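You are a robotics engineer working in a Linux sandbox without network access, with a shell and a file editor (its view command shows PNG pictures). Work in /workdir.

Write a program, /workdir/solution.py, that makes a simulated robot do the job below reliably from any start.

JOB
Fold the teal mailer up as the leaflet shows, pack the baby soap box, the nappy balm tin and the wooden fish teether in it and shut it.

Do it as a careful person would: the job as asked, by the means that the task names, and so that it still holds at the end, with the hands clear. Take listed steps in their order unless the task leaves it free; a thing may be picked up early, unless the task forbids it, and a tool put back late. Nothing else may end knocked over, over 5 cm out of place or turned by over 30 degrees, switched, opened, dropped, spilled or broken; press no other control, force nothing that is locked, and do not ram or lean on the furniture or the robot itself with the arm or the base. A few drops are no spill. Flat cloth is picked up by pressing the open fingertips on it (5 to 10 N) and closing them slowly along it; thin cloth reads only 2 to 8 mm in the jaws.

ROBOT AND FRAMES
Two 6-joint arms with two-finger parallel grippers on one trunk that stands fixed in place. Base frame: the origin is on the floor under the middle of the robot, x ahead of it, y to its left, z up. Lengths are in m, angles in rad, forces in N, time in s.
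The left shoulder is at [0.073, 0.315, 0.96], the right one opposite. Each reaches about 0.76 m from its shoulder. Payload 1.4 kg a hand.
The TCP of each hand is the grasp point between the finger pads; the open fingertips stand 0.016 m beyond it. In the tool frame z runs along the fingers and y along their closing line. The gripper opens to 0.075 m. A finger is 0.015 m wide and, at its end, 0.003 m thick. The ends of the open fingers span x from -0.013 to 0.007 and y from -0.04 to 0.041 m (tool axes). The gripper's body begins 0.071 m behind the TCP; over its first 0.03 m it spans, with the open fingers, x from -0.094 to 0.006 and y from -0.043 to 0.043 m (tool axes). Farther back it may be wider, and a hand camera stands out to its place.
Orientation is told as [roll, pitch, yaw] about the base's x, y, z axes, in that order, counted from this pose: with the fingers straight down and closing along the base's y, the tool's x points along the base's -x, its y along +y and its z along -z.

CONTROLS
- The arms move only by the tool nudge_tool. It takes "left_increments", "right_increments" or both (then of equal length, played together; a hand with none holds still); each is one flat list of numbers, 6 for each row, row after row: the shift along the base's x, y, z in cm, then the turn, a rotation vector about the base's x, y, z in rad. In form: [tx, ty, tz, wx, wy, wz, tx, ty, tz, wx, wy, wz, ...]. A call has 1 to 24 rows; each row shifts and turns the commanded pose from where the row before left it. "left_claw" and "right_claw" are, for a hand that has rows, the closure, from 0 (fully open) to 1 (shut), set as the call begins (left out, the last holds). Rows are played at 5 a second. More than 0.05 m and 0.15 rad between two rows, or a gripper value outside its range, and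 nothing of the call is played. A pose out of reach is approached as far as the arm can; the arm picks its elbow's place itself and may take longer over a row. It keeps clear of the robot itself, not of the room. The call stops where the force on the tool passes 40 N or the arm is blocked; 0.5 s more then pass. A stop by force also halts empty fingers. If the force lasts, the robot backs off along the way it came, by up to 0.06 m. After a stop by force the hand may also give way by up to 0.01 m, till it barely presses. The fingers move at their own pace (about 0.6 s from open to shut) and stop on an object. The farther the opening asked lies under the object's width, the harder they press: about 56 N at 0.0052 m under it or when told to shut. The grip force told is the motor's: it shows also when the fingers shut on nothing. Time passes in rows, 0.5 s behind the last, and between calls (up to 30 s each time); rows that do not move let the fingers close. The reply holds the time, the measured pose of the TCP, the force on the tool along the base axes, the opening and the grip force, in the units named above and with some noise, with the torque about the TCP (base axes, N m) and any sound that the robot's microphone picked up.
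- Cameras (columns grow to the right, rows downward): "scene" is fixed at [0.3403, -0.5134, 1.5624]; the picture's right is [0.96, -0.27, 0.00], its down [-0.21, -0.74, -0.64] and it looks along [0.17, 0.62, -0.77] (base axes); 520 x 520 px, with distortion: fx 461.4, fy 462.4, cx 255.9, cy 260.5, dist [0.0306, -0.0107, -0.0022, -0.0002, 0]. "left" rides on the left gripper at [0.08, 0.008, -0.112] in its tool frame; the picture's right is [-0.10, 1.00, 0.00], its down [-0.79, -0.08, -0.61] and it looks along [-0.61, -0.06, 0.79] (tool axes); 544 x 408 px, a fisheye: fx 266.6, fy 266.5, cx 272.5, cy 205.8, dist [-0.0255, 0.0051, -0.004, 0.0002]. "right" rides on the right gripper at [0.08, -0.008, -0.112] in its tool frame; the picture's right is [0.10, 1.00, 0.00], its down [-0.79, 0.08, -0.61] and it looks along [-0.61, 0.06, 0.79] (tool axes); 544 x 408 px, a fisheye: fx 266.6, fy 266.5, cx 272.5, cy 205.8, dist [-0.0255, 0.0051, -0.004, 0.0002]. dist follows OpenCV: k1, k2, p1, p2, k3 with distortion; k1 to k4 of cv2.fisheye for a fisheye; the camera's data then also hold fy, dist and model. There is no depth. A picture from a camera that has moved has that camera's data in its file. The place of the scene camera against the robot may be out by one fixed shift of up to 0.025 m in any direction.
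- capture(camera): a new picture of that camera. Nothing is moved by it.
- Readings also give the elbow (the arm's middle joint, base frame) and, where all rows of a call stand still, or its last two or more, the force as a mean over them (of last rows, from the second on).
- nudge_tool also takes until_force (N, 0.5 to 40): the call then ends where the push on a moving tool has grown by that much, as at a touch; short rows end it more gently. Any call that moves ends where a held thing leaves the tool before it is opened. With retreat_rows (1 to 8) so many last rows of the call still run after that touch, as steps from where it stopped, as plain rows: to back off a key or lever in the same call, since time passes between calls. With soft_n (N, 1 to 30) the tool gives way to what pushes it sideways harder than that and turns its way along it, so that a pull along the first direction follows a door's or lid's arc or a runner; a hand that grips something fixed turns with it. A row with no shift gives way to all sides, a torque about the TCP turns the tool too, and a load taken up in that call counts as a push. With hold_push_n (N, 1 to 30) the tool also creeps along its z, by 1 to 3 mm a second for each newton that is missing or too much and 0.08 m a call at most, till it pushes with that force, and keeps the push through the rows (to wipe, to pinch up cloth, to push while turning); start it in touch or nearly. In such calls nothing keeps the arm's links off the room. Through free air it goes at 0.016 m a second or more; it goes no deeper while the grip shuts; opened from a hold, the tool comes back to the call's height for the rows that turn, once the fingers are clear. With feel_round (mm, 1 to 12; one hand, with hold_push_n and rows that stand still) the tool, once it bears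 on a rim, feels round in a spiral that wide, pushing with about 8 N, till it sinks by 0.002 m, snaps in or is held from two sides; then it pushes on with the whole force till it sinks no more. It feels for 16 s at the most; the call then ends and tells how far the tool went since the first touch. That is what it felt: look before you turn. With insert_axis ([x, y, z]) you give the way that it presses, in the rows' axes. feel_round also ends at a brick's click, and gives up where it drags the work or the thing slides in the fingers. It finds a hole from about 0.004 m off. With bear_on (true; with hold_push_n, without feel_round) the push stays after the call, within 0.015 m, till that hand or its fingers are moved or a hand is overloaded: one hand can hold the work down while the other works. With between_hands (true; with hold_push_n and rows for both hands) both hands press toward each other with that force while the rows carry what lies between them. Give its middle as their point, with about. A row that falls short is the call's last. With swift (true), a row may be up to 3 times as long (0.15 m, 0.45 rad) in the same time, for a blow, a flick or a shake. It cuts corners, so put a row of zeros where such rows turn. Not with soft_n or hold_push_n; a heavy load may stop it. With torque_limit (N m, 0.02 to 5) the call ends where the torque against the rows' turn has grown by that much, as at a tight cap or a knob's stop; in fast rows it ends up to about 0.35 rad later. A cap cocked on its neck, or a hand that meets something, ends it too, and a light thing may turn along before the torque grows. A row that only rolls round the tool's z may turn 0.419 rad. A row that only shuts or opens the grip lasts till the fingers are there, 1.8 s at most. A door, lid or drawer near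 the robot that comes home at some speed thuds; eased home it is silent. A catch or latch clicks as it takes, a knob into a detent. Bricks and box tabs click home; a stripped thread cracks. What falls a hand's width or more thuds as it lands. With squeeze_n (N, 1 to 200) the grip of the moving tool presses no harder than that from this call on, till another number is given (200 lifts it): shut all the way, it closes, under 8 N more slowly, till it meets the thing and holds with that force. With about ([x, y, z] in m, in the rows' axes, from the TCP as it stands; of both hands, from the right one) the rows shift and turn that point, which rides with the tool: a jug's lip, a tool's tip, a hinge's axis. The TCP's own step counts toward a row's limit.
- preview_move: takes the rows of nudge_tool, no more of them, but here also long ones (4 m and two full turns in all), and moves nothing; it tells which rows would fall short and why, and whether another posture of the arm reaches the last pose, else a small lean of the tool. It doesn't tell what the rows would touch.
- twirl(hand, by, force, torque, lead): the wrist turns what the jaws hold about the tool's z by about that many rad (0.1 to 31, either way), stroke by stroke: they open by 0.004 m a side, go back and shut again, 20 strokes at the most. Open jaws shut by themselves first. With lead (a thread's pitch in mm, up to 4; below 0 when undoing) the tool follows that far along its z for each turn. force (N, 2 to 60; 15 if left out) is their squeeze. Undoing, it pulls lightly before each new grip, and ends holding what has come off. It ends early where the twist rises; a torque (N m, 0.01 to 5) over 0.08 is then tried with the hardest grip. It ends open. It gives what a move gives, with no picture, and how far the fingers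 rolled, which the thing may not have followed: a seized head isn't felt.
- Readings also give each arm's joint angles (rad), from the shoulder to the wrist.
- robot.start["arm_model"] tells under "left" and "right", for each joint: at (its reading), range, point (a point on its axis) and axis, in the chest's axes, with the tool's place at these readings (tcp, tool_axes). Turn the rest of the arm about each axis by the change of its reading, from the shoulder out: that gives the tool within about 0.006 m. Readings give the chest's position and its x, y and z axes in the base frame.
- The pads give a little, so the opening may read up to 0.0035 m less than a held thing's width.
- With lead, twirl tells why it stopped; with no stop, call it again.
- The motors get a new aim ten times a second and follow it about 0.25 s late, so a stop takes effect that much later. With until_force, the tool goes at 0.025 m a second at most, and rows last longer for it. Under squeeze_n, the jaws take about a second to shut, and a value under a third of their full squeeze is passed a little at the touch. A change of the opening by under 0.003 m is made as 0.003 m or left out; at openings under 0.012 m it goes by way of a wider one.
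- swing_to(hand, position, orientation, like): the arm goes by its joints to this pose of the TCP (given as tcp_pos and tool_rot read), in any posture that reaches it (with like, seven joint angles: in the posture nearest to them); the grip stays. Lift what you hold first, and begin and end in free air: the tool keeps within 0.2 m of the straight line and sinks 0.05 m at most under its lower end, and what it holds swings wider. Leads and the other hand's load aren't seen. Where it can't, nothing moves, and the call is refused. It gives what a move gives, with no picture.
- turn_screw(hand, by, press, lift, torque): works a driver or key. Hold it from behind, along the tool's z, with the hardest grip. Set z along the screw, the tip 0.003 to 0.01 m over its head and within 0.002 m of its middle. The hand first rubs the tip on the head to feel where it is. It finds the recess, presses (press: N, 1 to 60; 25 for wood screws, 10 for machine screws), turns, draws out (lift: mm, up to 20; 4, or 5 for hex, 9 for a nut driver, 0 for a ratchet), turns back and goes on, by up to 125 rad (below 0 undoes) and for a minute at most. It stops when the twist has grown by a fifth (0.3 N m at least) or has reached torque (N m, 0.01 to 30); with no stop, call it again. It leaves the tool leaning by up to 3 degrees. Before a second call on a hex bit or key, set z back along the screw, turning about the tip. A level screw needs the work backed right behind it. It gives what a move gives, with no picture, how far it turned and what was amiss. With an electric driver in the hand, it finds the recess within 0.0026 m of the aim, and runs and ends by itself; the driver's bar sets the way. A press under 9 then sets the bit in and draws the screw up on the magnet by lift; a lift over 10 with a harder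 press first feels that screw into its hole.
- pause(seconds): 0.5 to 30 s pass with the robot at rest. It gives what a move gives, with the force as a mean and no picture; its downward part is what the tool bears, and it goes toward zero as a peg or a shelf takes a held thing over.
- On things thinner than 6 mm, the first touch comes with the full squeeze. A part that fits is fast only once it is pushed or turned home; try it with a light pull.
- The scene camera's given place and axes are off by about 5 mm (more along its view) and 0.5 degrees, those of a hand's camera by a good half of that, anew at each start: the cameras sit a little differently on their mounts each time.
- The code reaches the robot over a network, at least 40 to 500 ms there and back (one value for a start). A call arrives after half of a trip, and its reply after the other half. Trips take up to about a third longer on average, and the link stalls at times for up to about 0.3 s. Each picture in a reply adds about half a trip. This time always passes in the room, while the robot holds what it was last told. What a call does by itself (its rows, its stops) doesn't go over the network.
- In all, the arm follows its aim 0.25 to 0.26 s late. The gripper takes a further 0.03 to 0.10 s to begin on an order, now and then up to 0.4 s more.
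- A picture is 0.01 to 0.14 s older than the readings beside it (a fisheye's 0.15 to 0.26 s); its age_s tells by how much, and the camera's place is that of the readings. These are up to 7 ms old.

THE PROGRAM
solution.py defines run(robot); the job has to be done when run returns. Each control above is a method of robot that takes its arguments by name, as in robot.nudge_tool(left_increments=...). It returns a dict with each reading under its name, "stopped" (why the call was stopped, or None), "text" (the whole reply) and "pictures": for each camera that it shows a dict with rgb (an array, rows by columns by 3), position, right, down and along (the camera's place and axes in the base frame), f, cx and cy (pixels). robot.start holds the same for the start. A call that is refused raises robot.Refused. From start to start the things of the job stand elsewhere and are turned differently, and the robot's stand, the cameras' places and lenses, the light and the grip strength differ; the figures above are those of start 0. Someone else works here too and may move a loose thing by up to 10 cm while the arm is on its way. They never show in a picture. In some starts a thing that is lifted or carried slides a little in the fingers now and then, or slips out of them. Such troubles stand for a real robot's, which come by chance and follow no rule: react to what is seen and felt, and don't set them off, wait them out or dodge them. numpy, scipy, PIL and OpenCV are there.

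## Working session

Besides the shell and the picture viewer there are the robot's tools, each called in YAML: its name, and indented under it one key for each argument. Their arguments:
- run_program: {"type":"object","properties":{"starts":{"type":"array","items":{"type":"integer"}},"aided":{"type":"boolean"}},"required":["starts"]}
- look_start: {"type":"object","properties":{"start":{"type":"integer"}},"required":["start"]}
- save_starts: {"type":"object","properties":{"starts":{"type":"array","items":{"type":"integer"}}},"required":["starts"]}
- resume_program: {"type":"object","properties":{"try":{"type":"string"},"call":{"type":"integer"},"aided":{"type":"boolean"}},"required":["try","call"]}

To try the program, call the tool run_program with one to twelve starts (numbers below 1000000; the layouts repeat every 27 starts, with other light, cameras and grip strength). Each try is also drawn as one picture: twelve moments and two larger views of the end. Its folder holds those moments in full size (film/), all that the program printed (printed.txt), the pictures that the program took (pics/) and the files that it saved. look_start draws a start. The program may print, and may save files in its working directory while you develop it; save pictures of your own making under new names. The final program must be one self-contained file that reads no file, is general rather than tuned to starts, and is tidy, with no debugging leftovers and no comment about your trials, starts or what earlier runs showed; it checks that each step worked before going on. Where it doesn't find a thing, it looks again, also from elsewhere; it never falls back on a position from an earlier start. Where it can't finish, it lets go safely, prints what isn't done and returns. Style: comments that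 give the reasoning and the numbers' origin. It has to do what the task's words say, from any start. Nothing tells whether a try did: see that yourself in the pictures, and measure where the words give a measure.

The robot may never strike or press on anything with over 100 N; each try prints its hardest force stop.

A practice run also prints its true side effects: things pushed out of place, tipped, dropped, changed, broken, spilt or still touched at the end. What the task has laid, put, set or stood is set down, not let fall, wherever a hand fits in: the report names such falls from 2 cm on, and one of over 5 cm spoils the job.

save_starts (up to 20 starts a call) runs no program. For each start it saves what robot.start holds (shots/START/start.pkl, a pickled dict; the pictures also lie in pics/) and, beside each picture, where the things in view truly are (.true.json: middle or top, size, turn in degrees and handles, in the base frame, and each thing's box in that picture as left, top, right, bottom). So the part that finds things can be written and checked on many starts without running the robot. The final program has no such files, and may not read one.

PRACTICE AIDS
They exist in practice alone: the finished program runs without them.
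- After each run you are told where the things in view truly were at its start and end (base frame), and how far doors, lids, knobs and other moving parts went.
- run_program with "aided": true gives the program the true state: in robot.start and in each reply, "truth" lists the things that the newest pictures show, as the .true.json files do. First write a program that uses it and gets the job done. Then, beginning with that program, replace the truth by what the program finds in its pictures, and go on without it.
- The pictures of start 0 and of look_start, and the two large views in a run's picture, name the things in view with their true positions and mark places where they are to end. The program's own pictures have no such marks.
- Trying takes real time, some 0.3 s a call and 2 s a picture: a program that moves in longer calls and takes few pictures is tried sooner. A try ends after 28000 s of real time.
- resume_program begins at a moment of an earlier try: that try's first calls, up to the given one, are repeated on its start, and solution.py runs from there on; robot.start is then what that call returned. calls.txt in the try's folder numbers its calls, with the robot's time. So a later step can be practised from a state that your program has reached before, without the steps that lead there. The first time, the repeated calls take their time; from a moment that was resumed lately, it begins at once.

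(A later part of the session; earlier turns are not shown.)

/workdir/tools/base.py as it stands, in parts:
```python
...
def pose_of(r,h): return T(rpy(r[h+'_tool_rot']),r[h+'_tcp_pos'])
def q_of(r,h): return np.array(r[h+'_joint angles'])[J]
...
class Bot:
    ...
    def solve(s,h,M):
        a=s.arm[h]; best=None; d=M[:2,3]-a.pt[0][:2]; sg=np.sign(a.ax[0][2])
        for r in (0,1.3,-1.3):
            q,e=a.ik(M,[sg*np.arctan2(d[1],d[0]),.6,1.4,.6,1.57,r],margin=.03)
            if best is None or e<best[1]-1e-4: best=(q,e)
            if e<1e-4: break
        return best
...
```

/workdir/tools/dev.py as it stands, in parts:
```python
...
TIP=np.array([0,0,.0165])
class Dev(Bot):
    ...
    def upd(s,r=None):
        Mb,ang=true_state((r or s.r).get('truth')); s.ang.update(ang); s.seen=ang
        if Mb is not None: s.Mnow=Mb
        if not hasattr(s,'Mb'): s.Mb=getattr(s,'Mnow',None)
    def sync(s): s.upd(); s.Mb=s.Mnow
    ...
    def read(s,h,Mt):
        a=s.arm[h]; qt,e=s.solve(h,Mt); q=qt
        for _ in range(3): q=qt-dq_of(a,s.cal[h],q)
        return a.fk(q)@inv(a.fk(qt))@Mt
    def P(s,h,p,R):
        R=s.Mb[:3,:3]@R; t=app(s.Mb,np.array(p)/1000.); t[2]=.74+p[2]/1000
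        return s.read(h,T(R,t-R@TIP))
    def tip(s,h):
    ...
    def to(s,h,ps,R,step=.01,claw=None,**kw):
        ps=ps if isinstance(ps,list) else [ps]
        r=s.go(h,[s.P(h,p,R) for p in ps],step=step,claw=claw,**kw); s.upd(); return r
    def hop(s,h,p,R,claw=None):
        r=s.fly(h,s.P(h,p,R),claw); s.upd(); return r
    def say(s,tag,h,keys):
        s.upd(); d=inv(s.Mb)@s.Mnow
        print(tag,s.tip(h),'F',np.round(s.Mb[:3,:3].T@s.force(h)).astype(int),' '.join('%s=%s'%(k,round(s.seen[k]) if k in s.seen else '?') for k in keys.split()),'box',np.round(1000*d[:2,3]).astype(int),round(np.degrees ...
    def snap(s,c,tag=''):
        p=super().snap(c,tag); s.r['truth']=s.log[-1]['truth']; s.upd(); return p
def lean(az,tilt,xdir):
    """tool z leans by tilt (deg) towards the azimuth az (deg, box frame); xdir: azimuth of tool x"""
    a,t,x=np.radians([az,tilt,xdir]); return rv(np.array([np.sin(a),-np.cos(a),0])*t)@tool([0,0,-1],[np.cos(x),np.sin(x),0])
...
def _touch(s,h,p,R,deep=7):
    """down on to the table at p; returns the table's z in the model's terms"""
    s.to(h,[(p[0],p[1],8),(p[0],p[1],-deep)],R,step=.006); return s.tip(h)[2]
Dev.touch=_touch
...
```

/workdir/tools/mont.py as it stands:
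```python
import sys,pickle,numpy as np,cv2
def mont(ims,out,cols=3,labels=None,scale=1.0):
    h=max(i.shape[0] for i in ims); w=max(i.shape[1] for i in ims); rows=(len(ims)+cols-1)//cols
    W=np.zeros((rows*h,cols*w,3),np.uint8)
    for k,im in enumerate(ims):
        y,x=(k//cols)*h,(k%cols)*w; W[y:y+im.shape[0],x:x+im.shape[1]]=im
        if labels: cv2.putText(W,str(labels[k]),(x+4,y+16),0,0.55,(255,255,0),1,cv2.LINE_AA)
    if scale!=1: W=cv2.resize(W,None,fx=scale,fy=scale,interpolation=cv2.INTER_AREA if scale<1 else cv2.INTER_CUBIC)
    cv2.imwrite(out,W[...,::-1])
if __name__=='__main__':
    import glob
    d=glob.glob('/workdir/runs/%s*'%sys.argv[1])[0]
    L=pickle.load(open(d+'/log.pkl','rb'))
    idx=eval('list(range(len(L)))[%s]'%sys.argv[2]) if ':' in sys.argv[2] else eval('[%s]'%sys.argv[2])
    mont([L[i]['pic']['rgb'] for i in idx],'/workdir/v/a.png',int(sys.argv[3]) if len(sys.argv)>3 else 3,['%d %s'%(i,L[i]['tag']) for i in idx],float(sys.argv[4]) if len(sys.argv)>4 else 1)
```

run_program:
  starts: [9]
  aided: true

```text
start 9: the program ran to its end; ended at 229 s after 49 calls; force stops 0; side effects: gift mailer is still touched; picture: runs/011_start9/film.png
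truly, at the start (base frame, m): teal mailer middle [0.333, 0.003, 0.741], turned -91.0 degrees; baby soap box middle [0.469, 0.451, 0.749], turned 64.0 degrees; teal mailer inside top [0.337, 0.003, 0.743], turned -91.0 degrees; nappy balm tin middle [0.491, 0.267, 0.749], turned -99.0 degrees; wooden fish teether middle [0.286, -0.413, 0.749], turned 152.0 degrees; teal mailer right outer wall middle [0.33, -0.13, 0.741], turned to -0.0 degrees (shut 90.0, open 0.0); teal mailer right wall top middle [0.329, -0.162, 0.741], turned to 0.0 degrees (shut 90.0, open 0.0); teal mailer right front ear middle [0.249, -0.119, 0.741], turned to -0.0 degrees (shut 90.0, open 0.0); teal mailer right back ear middle [0.412, -0.123, 0.741], turned to 0.0 degrees (shut 90.0, open 0.0); teal mailer right inner wall middle [0.329, -0.194, 0.741], turned to 0.0 degrees (shut 90.0, open 0.0); teal mailer front wall middle [0.25, 0.005, 0.741], turned to 0.0 degrees (shut 90.0, open 0.0); teal mailer back wall middle [0.416, 0.001, 0.741], turned to -0.0 degrees (shut 90.0, open 0.0); teal mailer left wall top middle [0.337, 0.167, 0.741], turned to 0.0 degrees (shut 90.0, open 0.0); teal mailer left outer wall middle [0.336, 0.135, 0.741], turned to -0.0 degrees (shut 90.0, open 0.0); teal mailer left front ear middle [0.254, 0.128, 0.741], turned to -0.0 degrees (shut 90.0, open 0.0); teal mailer left inner wall middle [0.338, 0.199, 0.741], turned to 0.0 degrees (shut 90.0, open 0.0)
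truly, at the end (base frame, m): teal mailer middle [0.361, -0.005, 0.741], turned -88.0 degrees; baby soap box middle [0.469, 0.451, 0.749], turned 64.0 degrees; teal mailer inside top [0.365, -0.005, 0.743], turned -88.0 degrees; nappy balm tin middle [0.491, 0.267, 0.749], turned -99.0 degrees; wooden fish teether middle [0.286, -0.413, 0.749], turned 152.0 degrees; teal mailer front wall middle [0.278, -0.008, 0.742], turned to -0.0 degrees (shut 90.0, open 0.0); teal mailer back wall middle [0.444, -0.003, 0.741], turned to 0.0 degrees (shut 90.0, open 0.0); teal mailer left back ear middle [0.439, 0.121, 0.742], turned to 0.2 degrees (shut 90.0, open 0.0); teal mailer right front ear middle [0.283, -0.131, 0.742], turned to -0.0 degrees (shut 90.0, open 0.0); teal mailer left outer wall middle [0.357, 0.127, 0.742], turned to 0.0 degrees (shut 90.0, open 0.0); teal mailer left wall top middle [0.356, 0.159, 0.742], turned to -0.0 degrees (shut 90.0, open 0.0); teal mailer lid middle [0.525, -0.001, 0.742], turned to -0.0 degrees (shut 90.0, open 0.0); teal mailer left lid wing middle [0.523, 0.113, 0.742], turned to 0.0 degrees (shut 90.0, open 0.0); teal mailer right outer wall middle [0.365, -0.138, 0.742], turned to 0.0 degrees (shut 90.0, open 0.0); teal mailer left front ear middle [0.276, 0.116, 0.742], turned to 0.0 degrees (shut 90.0, open 0.0); teal mailer left inner wall middle [0.355, 0.191, 0.742], turned to -0.0 degrees (shut 90.0, open 0.0)
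truly, parts that move: teal mailer right outer wall turns from 90 (shut) to 0 (open) degrees: -0 at the start, -0 to -0 on the way, 0 at the end; teal mailer right wall top turns from 90 (shut) to 0 (open) degrees: 0 at the start, 0 to 0 on the way, -0 at the end; teal mailer right front ear turns from 90 (shut) to 0 (open) degrees: -0 at the start, -0 to -0 on the way, -0 at the end; teal mailer right back ear turns from 90 (shut) to 0 (open) degrees: 0 at the start, 0 to 0.1 on the way, 0.1 at the end; teal mailer right inner wall turns from 90 (shut) to 0 (open) degrees: 0 at the start, 0 to 0 on the way, -0 at the end; teal mailer front wall turns from 90 (shut) to 0 (open) degrees: 0 at the start, 0 to 0 on the way, -0 at the end; teal mailer back wall turns from 90 (shut) to 0 (open) degrees: -0 at the start, -0 to -0 on the way, 0 at the end; teal mailer left wall top turns from 90 (shut) to 0 (open) degrees: 0 at the start, 0 to 0 on the way, -0 at the end
press [ 0.  49.4  0.1] F [-2  0 11]  box [0 0] 0
drag [-3.1 61.   1.2] F [-3 -7  7]  box [ 3 25] 1
table -0.7 [  58.2 -119.7   -1.1]
edge [  51.3 -119.7    0.1] F [ 0 -6  8] F=0 eFR=0 eFL=0 box [0 0] 0
arc10 [  50.6 -109.8    8. ] F [-1  0 -1] F=0 eFR=0 eFL=0 box [0 0] 0
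arc20 [  50.  -107.1   16.3] F [-1  1  0] F=0 eFR=0 eFL=0 box [0 0] 0
arc30 [  51.2 -102.3   26.2] F [-3  1 -1] F=0 eFR=0 eFL=0 box [0 0] 0
arc40 [ 50.9 -97.6  34. ] F [ 0  0 -2] F=0 eFR=0 eFL=0 box [0 0] 0
arc50 [ 50.8 -89.8  39.5] F [ 0 -1 -1] F=0 eFR=0 eFL=0 box [0 0] 0
off [  50.2 -107.6   52. ] F [-3  1 -1] F=0 eFR=0 eFL=0 box [0 0] 0
5s [  50.4 -107.1   52. ] F [-2  1 -1] F=0 eFR=0 eFL=0 box [ 0 -1] 0
25s [  49.9 -107.3   52.3] F [-1  1 -1] F=0 eFR=0 eFL=0 box [ 1 -1] 0
under [  50.6 -113.1    2.4] F [ 2 -4  0] F=0 eFR=0 eFL=0 box [2 1] 1
to 60 [ 44.4 -81.   35.3] F [-1 -1 -2] F=0 box [2 2] 2
   off 0.0   10s 0.0
to 90 [ 47.  -58.   42.6] F [ 1 -1  1] F=0 box [3 2] 2
   off 0.0   10s 0.0
to 90 [ 46.2 -57.7  41.8] F [ 1 -2  0] F=0 box [3 2] 2
   off 0.0   10s 0.0
to 120 [ 47.5 -37.   37.1] F [ 2 -2  0] F=0 box [3 2] 2
   off 0.0   10s 0.0
to 150 [ 47.7 -22.6  22.8] F [ 2 -3  1] F=0 box [3 2] 2
   off 0.0   10s 0.0
to 175 [ 47.8 -14.4   4.6] F [1 0 1] F=0 box [3 1] 2
   off 0.0   10s 0.0
to 175 [ 47.8 -15.4   4.2] F [ 2 -2  2] F=0 box [4 1] 2
   off 0.0   10s -0.0
calls 50
```

```bash
cd /workdir && cat > tools/c6.py <<'E'
import sys; sys.path.insert(0,'/workdir/tools')
from dev import *
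st=pickle.load(open('shots/9/start.pkl','rb')); arm=Arm(st,'right'); A=[];B=[]
for run in ('007','009'):
  for e in pickle.load(open('runs/%s_start9/log.pkl'%run,'rb')):
    r=e['r']
    if 'right_mean force' not in r: continue
    M=pose_of(r,'right'); q,_=arm.ik(M,q_of(r,'right')); qc,_=arm.ik(e['cmd']['right'],q); _,pts,axs,_f=arm.fk(q,True)
    tau=np.cross(axs,M[:3,3]-pts)@r['right_mean force']+axs@r['right_wrist_torque']
    A.append(q-qc);B.append(tau)
A=np.array(A);B=np.array(B)
for i in range(6):
    k=A[:,i]@B[:,i]/(A[:,i]@A[:,i]); print(i,'kp',round(k,1),'res',np.round((B[:,i]-k*A[:,i]).std(),2),'range',np.round(abs(B[:,i]).max(),2))
kp=np.array([80,80,80,40,10,10.])
Mb=T(rz(-np.pi/2),[.38,0,.74]); b=Bot.__new__(Bot); b.arm={'right':arm}
for p,R in (((50,-120,0),lean(90,8,0)),((235,0,0),lean(180,25,-90)),((0,0,0),lean(0,0,-90)),((0,0,0),lean(180,30,0-90))):
    R=Mb[:3,:3]@R; t=app(Mb,np.array(p)/1000); q,e=b.solve('right',T(R,t-R@TIP)); M,pts,axs,_=arm.fk(q,True); Jm=Mb[:3,:3].T@np.cross(axs,t-pts).T
    print(p,q,'\n',np.round(1000*Jm/kp@Jm.T,2))
E
python3 tools/c6.py; python3 tools/mont.py 011 0,1,2 3
```

```text
0 kp 259.9 res 0.48 range 3.83
1 kp 131.4 res 1.67 range 6.08
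2 kp 172.4 res 0.77 range 3.18
3 kp 17.7 res 0.29 range 0.98
4 kp 16.2 res 0.14 range 0.93
5 kp 8.8 res 0.07 range 0.22
(50, -120, 0) [ 1.0352  0.5843  2.0519  0.4338  1.6908 -0.5399] 
 [[ 4.82  0.01 -0.9 ]
 [ 0.01  4.49  1.48]
 [-0.9   1.48  1.6 ]]
(235, 0, 0) [-0.0332  0.7022  1.9136  0.5413  1.1347 -0.0367] 
 [[ 4.21  0.29 -1.29]
 [ 0.29  4.31  1.25]
 [-1.29  1.25  1.97]]
(0, 0, 0) [0.6895 1.0026 1.2384 0.9005 1.5708 0.6895] 
 [[ 5.04  0.93 -1.55]
 [ 0.93  4.79  1.07]
 [-1.55  1.07  2.77]]
(0, 0, 0) [0.5207 0.8209 1.7316 0.3093 1.1222 0.5849] 
 [[ 3.83  0.72 -2.41]
 [ 0.72  5.09  1.05]
 [-2.41  1.05  3.65]]
```

View /workdir/v/a.png

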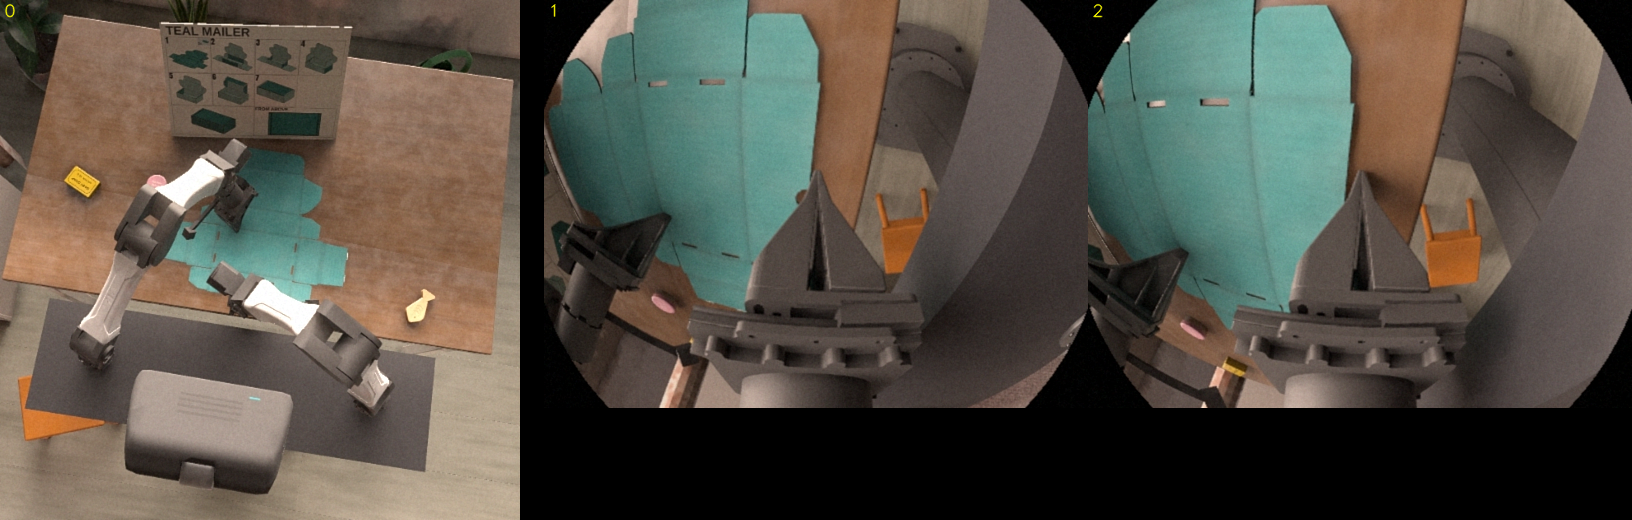

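```bash
cd /workdir && python3 - <<'E'
s=open('tools/dev.py').read()
s=s.replace("""        R=s.Mb[:3,:3]@R; t=app(s.Mb,np.array(p)/1000.); t[2]=.74+p[2]/1000
        return s.read(h,T(R,t-R@TIP))""","""        R=s.Mb[:3,:3]@R; t=app(s.Mb,np.array(p[:3])/1000.); t[2]=.74+p[2]/1000
        M=s.read(h,T(R,t-R@TIP))
        if len(p)>3:
            a=s.arm[h]; q,_=s.solve(h,M); A,pts,axs,_=a.fk(q,True)
            M=a.fk(q+np.cross(axs,t-pts)@(s.Mb[:3,:3]@np.array(p[3:],float))/KP)@inv(A)@M
        return M""").replace("TIP=np","KP=np.array([200,160,170,17,16,9.])\nTIP=np")
s=s.replace("s.to(h,[(p[0],p[1],8),(p[0],p[1],-deep)],R,step=.006)","s.to(h,[(p[0],p[1],8),(p[0],p[1],-4,0,0,-2)],R,step=.006)")
open('tools/dev.py','w').write(s)
E
cat > solution.py <<'E'
import sys; sys.path.insert(0,'/workdir/tools')
from dev import *
@guarded
def run(b,robot):
    RL=lean(-20,25,-120); RR=lean(90,8,0)
    b.hop('right',(200,-40,120),lean(0,0,-60),claw=1)
    R=lean(0,0,-90); b.hop('left',(0,50,40),R,claw=0); b.to('left',[(0,50,10),(0,50,0,0,0,-4)],R,step=.006); b.say('press','left','')
    b.to('left',[(0,50,0,0,2,-4),(0,105,0,0,2,-4)],R); b.say('drag','left',''); b.to('left',(0,105,40),R); b.sync()
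    b.hop('left',(-50,46,50),RL,claw=1); b.to('left',[(-50,46,10),(-50,46,0,0,0,-12)],RL,step=.006)
    b.hop('right',(50,-122,60),RR,claw=1)
    b.snap('scene'); b.snap('right'); K='F eFR eFL'
    z0=b.touch('right',(50,-118),RR); print('table',z0,b.look('right'))
    def arc(a,r,f=0): a=np.radians(a); return (50,-54-r*np.cos(a),z0+r*np.sin(a),0,f*np.cos(a),-f*np.sin(a))
    b.to('right',[(50,-118,z0,0,0,-1),(50,-114,z0,0,4,-1),(50,-114,z0,0,4,0),(50,-114,z0+2,0,4,0)],RR,step=.002); b.say('edge','right',K)
    for a in (10,20,30,40,50):
        b.to('right',arc(a,60,4),RR,step=.004); b.say('arc%d'%a,'right',K)
    b.to('right',arc(45,75),RR); b.say('off','right',K)
    if b.ang['F']<3: raise Abort
    b.r=robot.pause(seconds=5); b.say('5s','right',K)
    b.r=robot.pause(seconds=20); b.say('25s','right',K)
    b.to('right',[(50,-125,5),(50,-125,z0+3),(50,-100,z0+3)],RR); b.say('under','right',K)
    for top,hold in ((60,0),(90,0),(90,20),(120,0),(150,0),(175,0),(175,20)):
        a0=b.ang['F']
        ps=[arc(a,42) for a in np.arange(max(5,a0-25),top,10)]+[arc(top,42)]
        b.to('right',ps,RR); b.say('to %d'%top,'right','F')
        if hold: b.r=robot.pause(seconds=hold)
        b.to('right',ps[::-1][1:],RR,step=.02); b.upd(); print('   off',b.ang['F'],end='')
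        b.r=robot.pause(seconds=10); b.upd(); print('   10s',b.ang['F'])
    b.snap('right'); b.snap('left'); b.snap('scene')
E
```

```text
(no output)
```

run_program:
  starts: [9]
  aided: true

```text
start 9: the program ran to its end; ended at 39 s after 23 calls; force stops 0; side effects: gift mailer is still touched; picture: runs/012_start9/film.png
truly, at the start (base frame, m): teal mailer middle [0.333, 0.003, 0.741], turned -91.0 degrees; baby soap box middle [0.469, 0.451, 0.749], turned 64.0 degrees; teal mailer inside top [0.337, 0.003, 0.743], turned -91.0 degrees; nappy balm tin middle [0.491, 0.267, 0.749], turned -99.0 degrees; wooden fish teether middle [0.286, -0.413, 0.749], turned 152.0 degrees; teal mailer right outer wall middle [0.33, -0.13, 0.741], turned to -0.0 degrees (shut 90.0, open 0.0); teal mailer right wall top middle [0.329, -0.162, 0.741], turned to 0.0 degrees (shut 90.0, open 0.0); teal mailer right front ear middle [0.249, -0.119, 0.741], turned to -0.0 degrees (shut 90.0, open 0.0); teal mailer right back ear middle [0.412, -0.123, 0.741], turned to 0.0 degrees (shut 90.0, open 0.0); teal mailer right inner wall middle [0.329, -0.194, 0.741], turned to 0.0 degrees (shut 90.0, open 0.0); teal mailer front wall middle [0.25, 0.005, 0.741], turned to 0.0 degrees (shut 90.0, open 0.0); teal mailer back wall middle [0.416, 0.001, 0.741], turned to -0.0 degrees (shut 90.0, open 0.0); teal mailer left wall top middle [0.337, 0.167, 0.741], turned to 0.0 degrees (shut 90.0, open 0.0); teal mailer left outer wall middle [0.336, 0.135, 0.741], turned to -0.0 degrees (shut 90.0, open 0.0); teal mailer left front ear middle [0.254, 0.128, 0.741], turned to -0.0 degrees (shut 90.0, open 0.0); teal mailer left inner wall middle [0.338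, 0.199, 0.741], turned to 0.0 degrees (shut 90.0, open 0.0)
truly, at the end (base frame, m): teal mailer middle [0.367, -0.002, 0.741], turned -90.0 degrees; baby soap box middle [0.469, 0.451, 0.749], turned 64.0 degrees; teal mailer inside top [0.371, -0.002, 0.743], turned -90.0 degrees; nappy balm tin middle [0.491, 0.267, 0.749], turned -99.0 degrees; wooden fish teether middle [0.286, -0.413, 0.749], turned 152.0 degrees; teal mailer back wall middle [0.45, -0.002, 0.741], turned to 0.0 degrees (shut 90.0, open 0.0); teal mailer left back ear middle [0.448, 0.121, 0.742], turned to 0.1 degrees (shut 90.0, open 0.0); teal mailer left outer wall middle [0.366, 0.13, 0.742], turned to 0.0 degrees (shut 90.0, open 0.0); teal mailer front wall middle [0.284, -0.003, 0.742], turned to 1.2 degrees (shut 90.0, open 0.0); teal mailer right front ear middle [0.285, -0.126, 0.742], turned to 0.1 degrees (shut 90.0, open 0.0); teal mailer left wall top middle [0.366, 0.162, 0.742], turned to -0.0 degrees (shut 90.0, open 0.0); teal mailer left lid wing middle [0.532, 0.111, 0.742], turned to 0.0 degrees (shut 90.0, open 0.0); teal mailer lid middle [0.531, -0.002, 0.742], turned to 0.0 degrees (shut 90.0, open 0.0); teal mailer left front ear middle [0.285, 0.121, 0.742], turned to 0.0 degrees (shut 90.0, open 0.0); teal mailer left inner wall middle [0.366, 0.194, 0.742], turned to -0.0 degrees (shut 90.0, open 0.0); teal mailer right outer wall middle [0.367, -0.135, 0.742], turned to 0.0 degrees (shut 90.0, open 0.0)
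truly, parts that move: teal mailer right outer wall turns from 90 (shut) to 0 (open) degrees: -0 at the start, -0 to -0 on the way, 0 at the end; teal mailer right wall top turns from 90 (shut) to 0 (open) degrees: 0 at the start, 0 to 0 on the way, 0 at the end; teal mailer right front ear turns from 90 (shut) to 0 (open) degrees: -0 at the start, -0 to 0.1 on the way, 0.1 at the end; teal mailer right back ear turns from 90 (shut) to 0 (open) degrees: 0 at the start, 0 to 0.2 on the way, 0.2 at the end; teal mailer right inner wall turns from 90 (shut) to 0 (open) degrees: 0 at the start, 0 to 0 on the way, -0 at the end; teal mailer front wall turns from 90 (shut) to 0 (open) degrees: 0 at the start, 0 to 1.2 on the way, 1.2 at the end; teal mailer back wall turns from 90 (shut) to 0 (open) degrees: -0 at the start, -0 to -0 on the way, 0 at the end; teal mailer left wall top turns from 90 (shut) to 0 (open) degrees: 0 at the start, 0 to 0 on the way, -0 at the end
press [-0.6 48.5  0.6] F [-2 -1  9]  box [0 0] 0
drag [-3.7 63.8  1.2] F [-3 -6  6]  box [ 4 33] 1
table -0.5 [  58.2 -118.7   -1.3]
edge [  50.4 -113.2    1.4] F [-1 -2 -2] F=0 eFR=0 eFL=0 box [0 0] 0
arc10 [  49.2 -105.6    9.9] F [ 0 -1 -1] F=1 eFR=0 eFL=0 box [0 0] 0
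arc20 [  46.2 -101.8   19.6] F [ 0  1 -2] F=1 eFR=0 eFL=0 box [0 0] 0
arc30 [ 47.8 -96.9  29.3] F [ 0  1 -2] F=1 eFR=0 eFL=0 box [0 0] 0
arc40 [ 48.1 -92.1  38. ] F [ 1  0 -1] F=1 eFR=0 eFL=0 box [0 0] 0
arc50 [ 48.7 -86.5  43.2] F [ 0 -1 -2] F=1 eFR=0 eFL=0 box [0 0] 0
off [  50.7 -106.9   51.4] F [-2  2 -1] F=1 eFR=0 eFL=0 box [0 0] 0
ABORT at line [18]
calls 24
```

```bash
cd /workdir && python3 - <<'E'
s=open('solution.py').read()
s=s.replace("""    b.to('right',[(50,-118,z0,0,0,-1),(50,-114,z0,0,4,-1),(50,-114,z0,0,4,0),(50,-114,z0+2,0,4,0)],RR,step=.002); b.say('edge','right',K)
""","""    b.to('right',[(50,-118,z0,0,0,-3),(50,-114,z0,0,6,-3)],RR,step=.003); b.say('edge','right',K)
    for fz,dz in ((-2,0),(-1,0),(0,0),(0,3)):
        b.to('right',(50,-114,z0+dz,0,6,fz),RR,step=.002); b.say('edge','right',K)
""").replace("arc(a,60,4)","arc(a,60,5)")
open('solution.py','w').write(s)
E
```

```text
(no output)
```

run_program:
  starts: [9]
  aided: true

```text
start 9: the program ran to its end; ended at 42 s after 27 calls; force stops 0; side effects: gift mailer is still touched; picture: runs/013_start9/film.png
truly, at the start (base frame, m): teal mailer middle [0.333, 0.003, 0.741], turned -91.0 degrees; baby soap box middle [0.469, 0.451, 0.749], turned 64.0 degrees; teal mailer inside top [0.337, 0.003, 0.743], turned -91.0 degrees; nappy balm tin middle [0.491, 0.267, 0.749], turned -99.0 degrees; wooden fish teether middle [0.286, -0.413, 0.749], turned 152.0 degrees; teal mailer right outer wall middle [0.33, -0.13, 0.741], turned to -0.0 degrees (shut 90.0, open 0.0); teal mailer right wall top middle [0.329, -0.162, 0.741], turned to 0.0 degrees (shut 90.0, open 0.0); teal mailer right front ear middle [0.249, -0.119, 0.741], turned to -0.0 degrees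 (shut 90.0, open 0.0); teal mailer right back ear middle [0.412, -0.123, 0.741], turned to 0.0 degrees (shut 90.0, open 0.0); teal mailer right inner wall middle [0.329, -0.194, 0.741], turned to 0.0 degrees (shut 90.0, open 0.0); teal mailer front wall middle [0.25, 0.005, 0.741], turned to 0.0 degrees (shut 90.0, open 0.0); teal mailer back wall middle [0.416, 0.001, 0.741], turned to -0.0 degrees (shut 90.0, open 0.0); teal mailer left wall top middle [0.337, 0.167, 0.741], turned to 0.0 degrees (shut 90.0, open 0.0); teal mailer left outer wall middle [0.336, 0.135, 0.741], turned to -0.0 degrees (shut 90.0, open 0.0); teal mailer left front ear middle [0.254, 0.128, 0.741], turned to -0.0 degrees (shut 90.0, open 0.0); teal mailer left inner wall middle [0.338, 0.199, 0.741], turned to 0.0 degrees (shut 90.0, open 0.0)
truly, at the end (base frame, m): teal mailer middle [0.367, -0.003, 0.741], turned -90.0 degrees; baby soap box middle [0.469, 0.451, 0.749], turned 64.0 degrees; teal mailer inside top [0.371, -0.003, 0.743], turned -90.0 degrees; nappy balm tin middle [0.491, 0.267, 0.749], turned -99.0 degrees; wooden fish teether middle [0.286, -0.413, 0.749], turned 152.0 degrees; teal mailer back wall middle [0.45, -0.003, 0.741], turned to 0.0 degrees (shut 90.0, open 0.0); teal mailer left back ear middle [0.449, 0.121, 0.742], turned to 0.2 degrees (shut 90.0, open 0.0); teal mailer front wall middle [0.284, -0.003, 0.742], turned to 1.1 degrees (shut 90.0, open 0.0); teal mailer left outer wall middle [0.367, 0.13, 0.742], turned to 0.0 degrees (shut 90.0, open 0.0); teal mailer right front ear middle [0.285, -0.126, 0.742], turned to 0.0 degrees (shut 90.0, open 0.0); teal mailer left wall top middle [0.367, 0.162, 0.742], turned to -0.0 degrees (shut 90.0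, open 0.0); teal mailer left lid wing middle [0.532, 0.11, 0.742], turned to 0.1 degrees (shut 90.0, open 0.0); teal mailer lid middle [0.532, -0.003, 0.742], turned to 0.0 degrees (shut 90.0, open 0.0); teal mailer left inner wall middle [0.367, 0.194, 0.742], turned to -0.0 degrees (shut 90.0, open 0.0); teal mailer left front ear middle [0.286, 0.121, 0.742], turned to 0.0 degrees (shut 90.0, open 0.0); teal mailer right outer wall middle [0.367, -0.135, 0.742], turned to 0.0 degrees (shut 90.0, open 0.0)
truly, parts that move: teal mailer right outer wall turns from 90 (shut) to 0 (open) degrees: -0 at the start, -0 to -0 on the way, 0 at the end; teal mailer right wall top turns from 90 (shut) to 0 (open) degrees: 0 at the start, 0 to 0 on the way, -0 at the end; teal mailer right front ear turns from 90 (shut) to 0 (open) degrees: -0 at the start, -0 to -0 on the way, 0 at the end; teal mailer right back ear turns from 90 (shut) to 0 (open) degrees: 0 at the start, 0 to 0.1 on the way, 0.1 at the end; teal mailer right inner wall turns from 90 (shut) to 0 (open) degrees: 0 at the start, 0 to 0 on the way, -0 at the end; teal mailer front wall turns from 90 (shut) to 0 (open) degrees: 0 at the start, 0 to 1.2 on the way, 1.1 at the end; teal mailer back wall turns from 90 (shut) to 0 (open) degrees: -0 at the start, -0 to -0 on the way, 0 at the end; teal mailer left wall top turns from 90 (shut) to 0 (open) degrees: 0 at the start, 0 to 0 on the way, -0 at the end
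press [-1.  47.9  0.6] F [-3 -2  9]  box [0 0] 0
drag [-3.6 65.   1.4] F [2 2 9]  box [ 4 33] 1
table -0.6 [  57.9 -118.3   -1.2]
edge [  49.6 -112.6    0.6] F [-3 -6  6] F=0 eFR=0 eFL=0 box [0 0] 0
edge [  49.6 -112.5    0.8] F [-3 -5  5] F=0 eFR=0 eFL=0 box [0 0] 0
edge [  49.3 -112.5    1.1] F [-3 -3  2] F=0 eFR=0 eFL=0 box [0 0] 0
edge [  49.3 -112.4    1.5] F [ 1 -5 -1] F=0 eFR=0 eFL=0 box [0 0] 0
edge [  48.9 -112.1    2.8] F [ 1 -5 -2] F=1 eFR=0 eFL=0 box [0 0] 0
arc10 [  45.  -102.7   11.3] F [-1  0 -1] F=1 eFR=0 eFL=0 box [0 0] 0
arc20 [ 44.3 -98.4  19.8] F [ 0  0 -1] F=1 eFR=0 eFL=0 box [0 0] 0
arc30 [ 45.7 -94.2  29. ] F [ 0 -1 -1] F=1 eFR=0 eFL=0 box [0 0] 0
arc40 [ 45.9 -89.4  36.8] F [ 0 -1 -1] F=1 eFR=0 eFL=0 box [0 0] 0
arc50 [ 47.2 -85.3  42.6] F [ 0  0 -2] F=1 eFR=0 eFL=0 box [0 0] 0
off [  48.5 -105.9   51.5] F [-2  1 -1] F=1 eFR=0 eFL=0 box [0 0] 0
ABORT at line [20]
calls 28
```

```bash
cd /workdir; ls; ls runs tools; cat solution.py; cat tools/base.py
```

```text
pics
runs
shots
solution.py
start0
tools
v
runs:
003_start0
004_start9
005_start9
006_start9
007_start9
008_start9
009_start9
010_start9
011_start9
012_start9
013_start9

tools:
__pycache__
base.py
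box.py
c1.py
c2.py
c3.py
c4.py
c5.py
c6.py
cam.py
dev.py
flat.py
mont.py
o1.py
import sys; sys.path.insert(0,'/workdir/tools')
from dev import *
@guarded
def run(b,robot):
    RL=lean(-20,25,-120); RR=lean(90,8,0)
    b.hop('right',(200,-40,120),lean(0,0,-60),claw=1)
    R=lean(0,0,-90); b.hop('left',(0,50,40),R,claw=0); b.to('left',[(0,50,10),(0,50,0,0,0,-4)],R,step=.006); b.say('press','left','')
    b.to('left',[(0,50,0,0,2,-4),(0,105,0,0,2,-4)],R); b.say('drag','left',''); b.to('left',(0,105,40),R); b.sync()
    b.hop('left',(-50,46,50),RL,claw=1); b.to('left',[(-50,46,10),(-50,46,0,0,0,-12)],RL,step=.006)
    b.hop('right',(50,-122,60),RR,claw=1)
    b.snap('scene'); b.snap('right'); K='F eFR eFL'
    z0=b.touch('right',(50,-118),RR); print('table',z0,b.look('right'))
    def arc(a,r,f=0): a=np.radians(a); return (50,-54-r*np.cos(a),z0+r*np.sin(a),0,f*np.cos(a),-f*np.sin(a))
    b.to('right',[(50,-118,z0,0,0,-3),(50,-114,z0,0,6,-3)],RR,step=.003); b.say('edge','right',K)
    for fz,dz in ((-2,0),(-1,0),(0,0),(0,3)):
        b.to('right',(50,-114,z0+dz,0,6,fz),RR,step=.002); b.say('edge','right',K)
    for a in (10,20,30,40,50):
        b.to('right',arc(a,60,5),RR,step=.004); b.say('arc%d'%a,'right',K)
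    b.to('right',arc(45,75),RR); b.say('off','right',K)
    if b.ang['F']<3: raise Abort
    b.r=robot.pause(seconds=5); b.say('5s','right',K)
    b.r=robot.pause(seconds=20); b.say('25s','right',K)
    b.to('right',[(50,-125,5),(50,-125,z0+3),(50,-100,z0+3)],RR); b.say('under','right',K)
    for top,hold in ((60,0),(90,0),(90,20),(120,0),(150,0),(175,0),(175,20)):
        a0=b.ang['F']
        ps=[arc(a,42) for a in np.arange(max(5,a0-25),top,10)]+[arc(top,42)]
        b.to('right',ps,RR); b.say('to %d'%top,'right','F')
        if hold: b.r=robot.pause(seconds=hold)
        b.to('right',ps[::-1][1:],RR,step=.02); b.upd(); print('   off',b.ang['F'],end='')
        b.r=robot.pause(seconds=10); b.upd(); print('   10s',b.ang['F'])
    b.snap('right'); b.snap('left'); b.snap('scene')
import numpy as np, cv2, time, pickle, json, sys, os
from scipy.spatial.transform import Rotation as Rot
np.set_printoptions(suppress=True,precision=4,linewidth=200)
DOWN=np.diag([-1.,1.,-1.])
def rv(v): return Rot.from_rotvec(np.asarray(v,float)).as_matrix()
def lg(R): return Rot.from_matrix(R).as_rotvec()
def rpy(a): return Rot.from_euler('xyz',a).as_matrix()@DOWN
def to_rpy(R): return Rot.from_matrix(R@DOWN.T).as_euler('xyz')
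def rz(a): return rv([0,0,a])
def T(R=np.eye(3),p=(0,0,0)):
    M=np.eye(4); M[:3,:3]=R; M[:3,3]=p; return M
def inv(M): return T(M[:3,:3].T,-M[:3,:3].T@M[:3,3])
def app(M,P): return np.asarray(P,float)@M[:3,:3].T+M[:3,3]
def unit(v): v=np.asarray(v,float); return v/np.linalg.norm(v)
def rod(a,t):
    x,y,z=a; c,s=np.cos(t),np.sin(t); k=1-c
    return np.array([[c+x*x*k,x*y*k-z*s,x*z*k+y*s],[y*x*k+z*s,c+y*y*k,y*z*k-x*s],[z*x*k-y*s,z*y*k+x*s,c+z*z*k]])
J=[0,1,3,4,5,6]
class Arm:
    def __init__(s,start,h):
        m=start['arm_model'][h]; s.h=h
        C=T(np.array(start['chest axes']).T,start['chest position'])
        s.at=np.array(m['at'])[J]; s.rng=np.array(m['range'])[J]
        s.pt=app(C,np.array(m['point'])[J]); s.ax=np.array(m['axis'])[J]@C[:3,:3].T
        s.ax/=np.linalg.norm(s.ax,axis=1,keepdims=True)
        R=Rot.from_matrix(np.array(m['tool_axes']).T).as_matrix()
        s.tool=C@T(R,m['tcp'])
    def fk(s,q,full=False):
        R=np.eye(3); p=np.zeros(3); pts=[];axs=[];fr=[]
        for i in range(6):
            pts.append(R@s.pt[i]+p); axs.append(R@s.ax[i])
            Q=rod(s.ax[i],q[i]-s.at[i]); p=p+R@(s.pt[i]-Q@s.pt[i]); R=R@Q; fr.append(T(R,p))
        M=fr[-1]@s.tool
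        return (M,np.array(pts),np.array(axs),fr) if full else M
    def ik(s,M,q0,it=40,margin=0.0):
        q=np.array(q0,float)
        for _ in range(it):
            A,pts,axs,_f=s.fk(q,True)
            e=np.r_[M[:3,3]-A[:3,3],0.2*lg(M[:3,:3]@A[:3,:3].T)]
            if np.abs(e).max()<1e-5: break
            Jm=np.c_[np.cross(axs,A[:3,3]-pts),0.2*axs].T
            d=np.linalg.solve(Jm.T@Jm+1e-5*np.eye(6),Jm.T@e)
            d*=min(1,0.4/np.abs(d).max())
            q=np.clip(q+d,s.rng[:,0]+margin,s.rng[:,1]-margin)
        return q,np.linalg.norm(e)
def pose_of(r,h): return T(rpy(r[h+'_tool_rot']),r[h+'_tcp_pos'])
def q_of(r,h): return np.array(r[h+'_joint angles'])[J]
def interp(A,B,t): return T(rv(t*lg(B[:3,:3]@A[:3,:3].T))@A[:3,:3],A[:3,3]+t*(B[:3,3]-A[:3,3]))
class Abort(Exception): pass
class Bot:
    strict=True
    def __init__(s,robot,start=None):
        s.robot=robot; s.r=robot.start; st=start or robot.start
        s.arm={h:Arm(st,h) for h in ('left','right')}
        s.cmd={h:pose_of(s.r,h) for h in s.arm}; s.log=[]
    def pose(s,h): return pose_of(s.r,h)
    def force(s,h): return np.array(s.r.get(h+'_mean force',s.r[h+'_wrist_force']))
    def play(s,paths,claw={},**kw):
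        n=max(len(p) for p in paths.values())
        for k in range(0,n,24):
            a={}
            for h,p in paths.items():
                rows=[]
                for i in range(k,min(n,k+24)):
                    B=p[min(i,len(p)-1)]; A=s.cmd[h]
                    rows+=list(100*(B[:3,3]-A[:3,3]))+list(lg(B[:3,:3]@A[:3,:3].T)); s.cmd[h]=B
                a[h+'_increments']=[float(x) for x in rows]
                if h in claw: a[h+'_claw']=claw[h]
            s.r=s.robot.nudge_tool(**a,**kw)
            extra=[l for l in s.r['text'].split('\n') if not l.startswith(('time_s','left_','right_','chest','left joints','right joints','stops so far'))]
            if extra: print('  !',extra)
            if s.r['stopped'] or any('short' in l for l in extra):
                for h in paths: s.cmd[h]=s.pose(h)
                if s.strict: raise Abort()
                return False
        return True
    def solve(s,h,M):
        a=s.arm[h]; best=None; d=M[:2,3]-a.pt[0][:2]; sg=np.sign(a.ax[0][2])
        for r in (0,1.3,-1.3):
            q,e=a.ik(M,[sg*np.arctan2(d[1],d[0]),.6,1.4,.6,1.57,r],margin=.03)
            if best is None or e<best[1]-1e-4: best=(q,e)
            if e<1e-4: break
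        return best
    def fly(s,h,M,claw=None):
        a=s.arm[h]; q0,_=a.ik(s.cmd[h],q_of(s.r,h)); q1,e=s.solve(h,M)
        if e>1e-3: print('  unreachable',h,M[:3,3],q1,e); M=a.fk(q1)
        n=int(np.abs(q1-q0).max()/.2)+1
        W=[a.fk(q0+(q1-q0)*(i+1)/n) for i in range(n-1)]+[M]; z=min(s.cmd[h][2,3],M[2,3])
        for w in W: w[2,3]=max(w[2,3],z)
        return s.go(h,W,claw=claw)
    def line(s,A,B,step=0.03,turn=0.12):
        n=int(max(1,np.ceil(np.linalg.norm(B[:3,3]-A[:3,3])/step),np.ceil(np.linalg.norm(lg(B[:3,:3]@A[:3,:3].T))/turn)))
        return [interp(A,B,(i+1)/n) for i in range(n)]
    def go(s,h,B,step=0.03,claw=None,**kw):
        Bs=B if isinstance(B,list) else [B]; p=[];A=s.cmd[h]
        for B in Bs: p+=s.line(A,B,step); A=B
        return s.play({h:p},{} if claw is None else {h:claw},**kw)
    def swing(s,h,B,**kw):
        s.r=s.robot.swing_to(hand=h,position=[float(x) for x in B[:3,3]],orientation=[float(x) for x in to_rpy(B[:3,:3])],**kw); s.cmd[h]=B
        if s.r['stopped']: print('STOP',s.r['stopped']); s.cmd[h]=s.pose(h)
    def snap(s,c,tag=''):
        r=s.robot.capture(camera=c); p=r['pictures'][c]
        s.log.append(dict(tag=tag,cam=c,pic=p,r={k:v for k,v in s.r.items() if k not in('pictures','text')},truth=r.get('truth'),cmd=dict(s.cmd)))
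        return p
    def save(s): pickle.dump(s.log,open('log.pkl','wb'))
def tool(z,x):
    z=unit(z); x=np.asarray(x,float); x=unit(x-z*(x@z)); return np.c_[x,np.cross(z,x),z]
```

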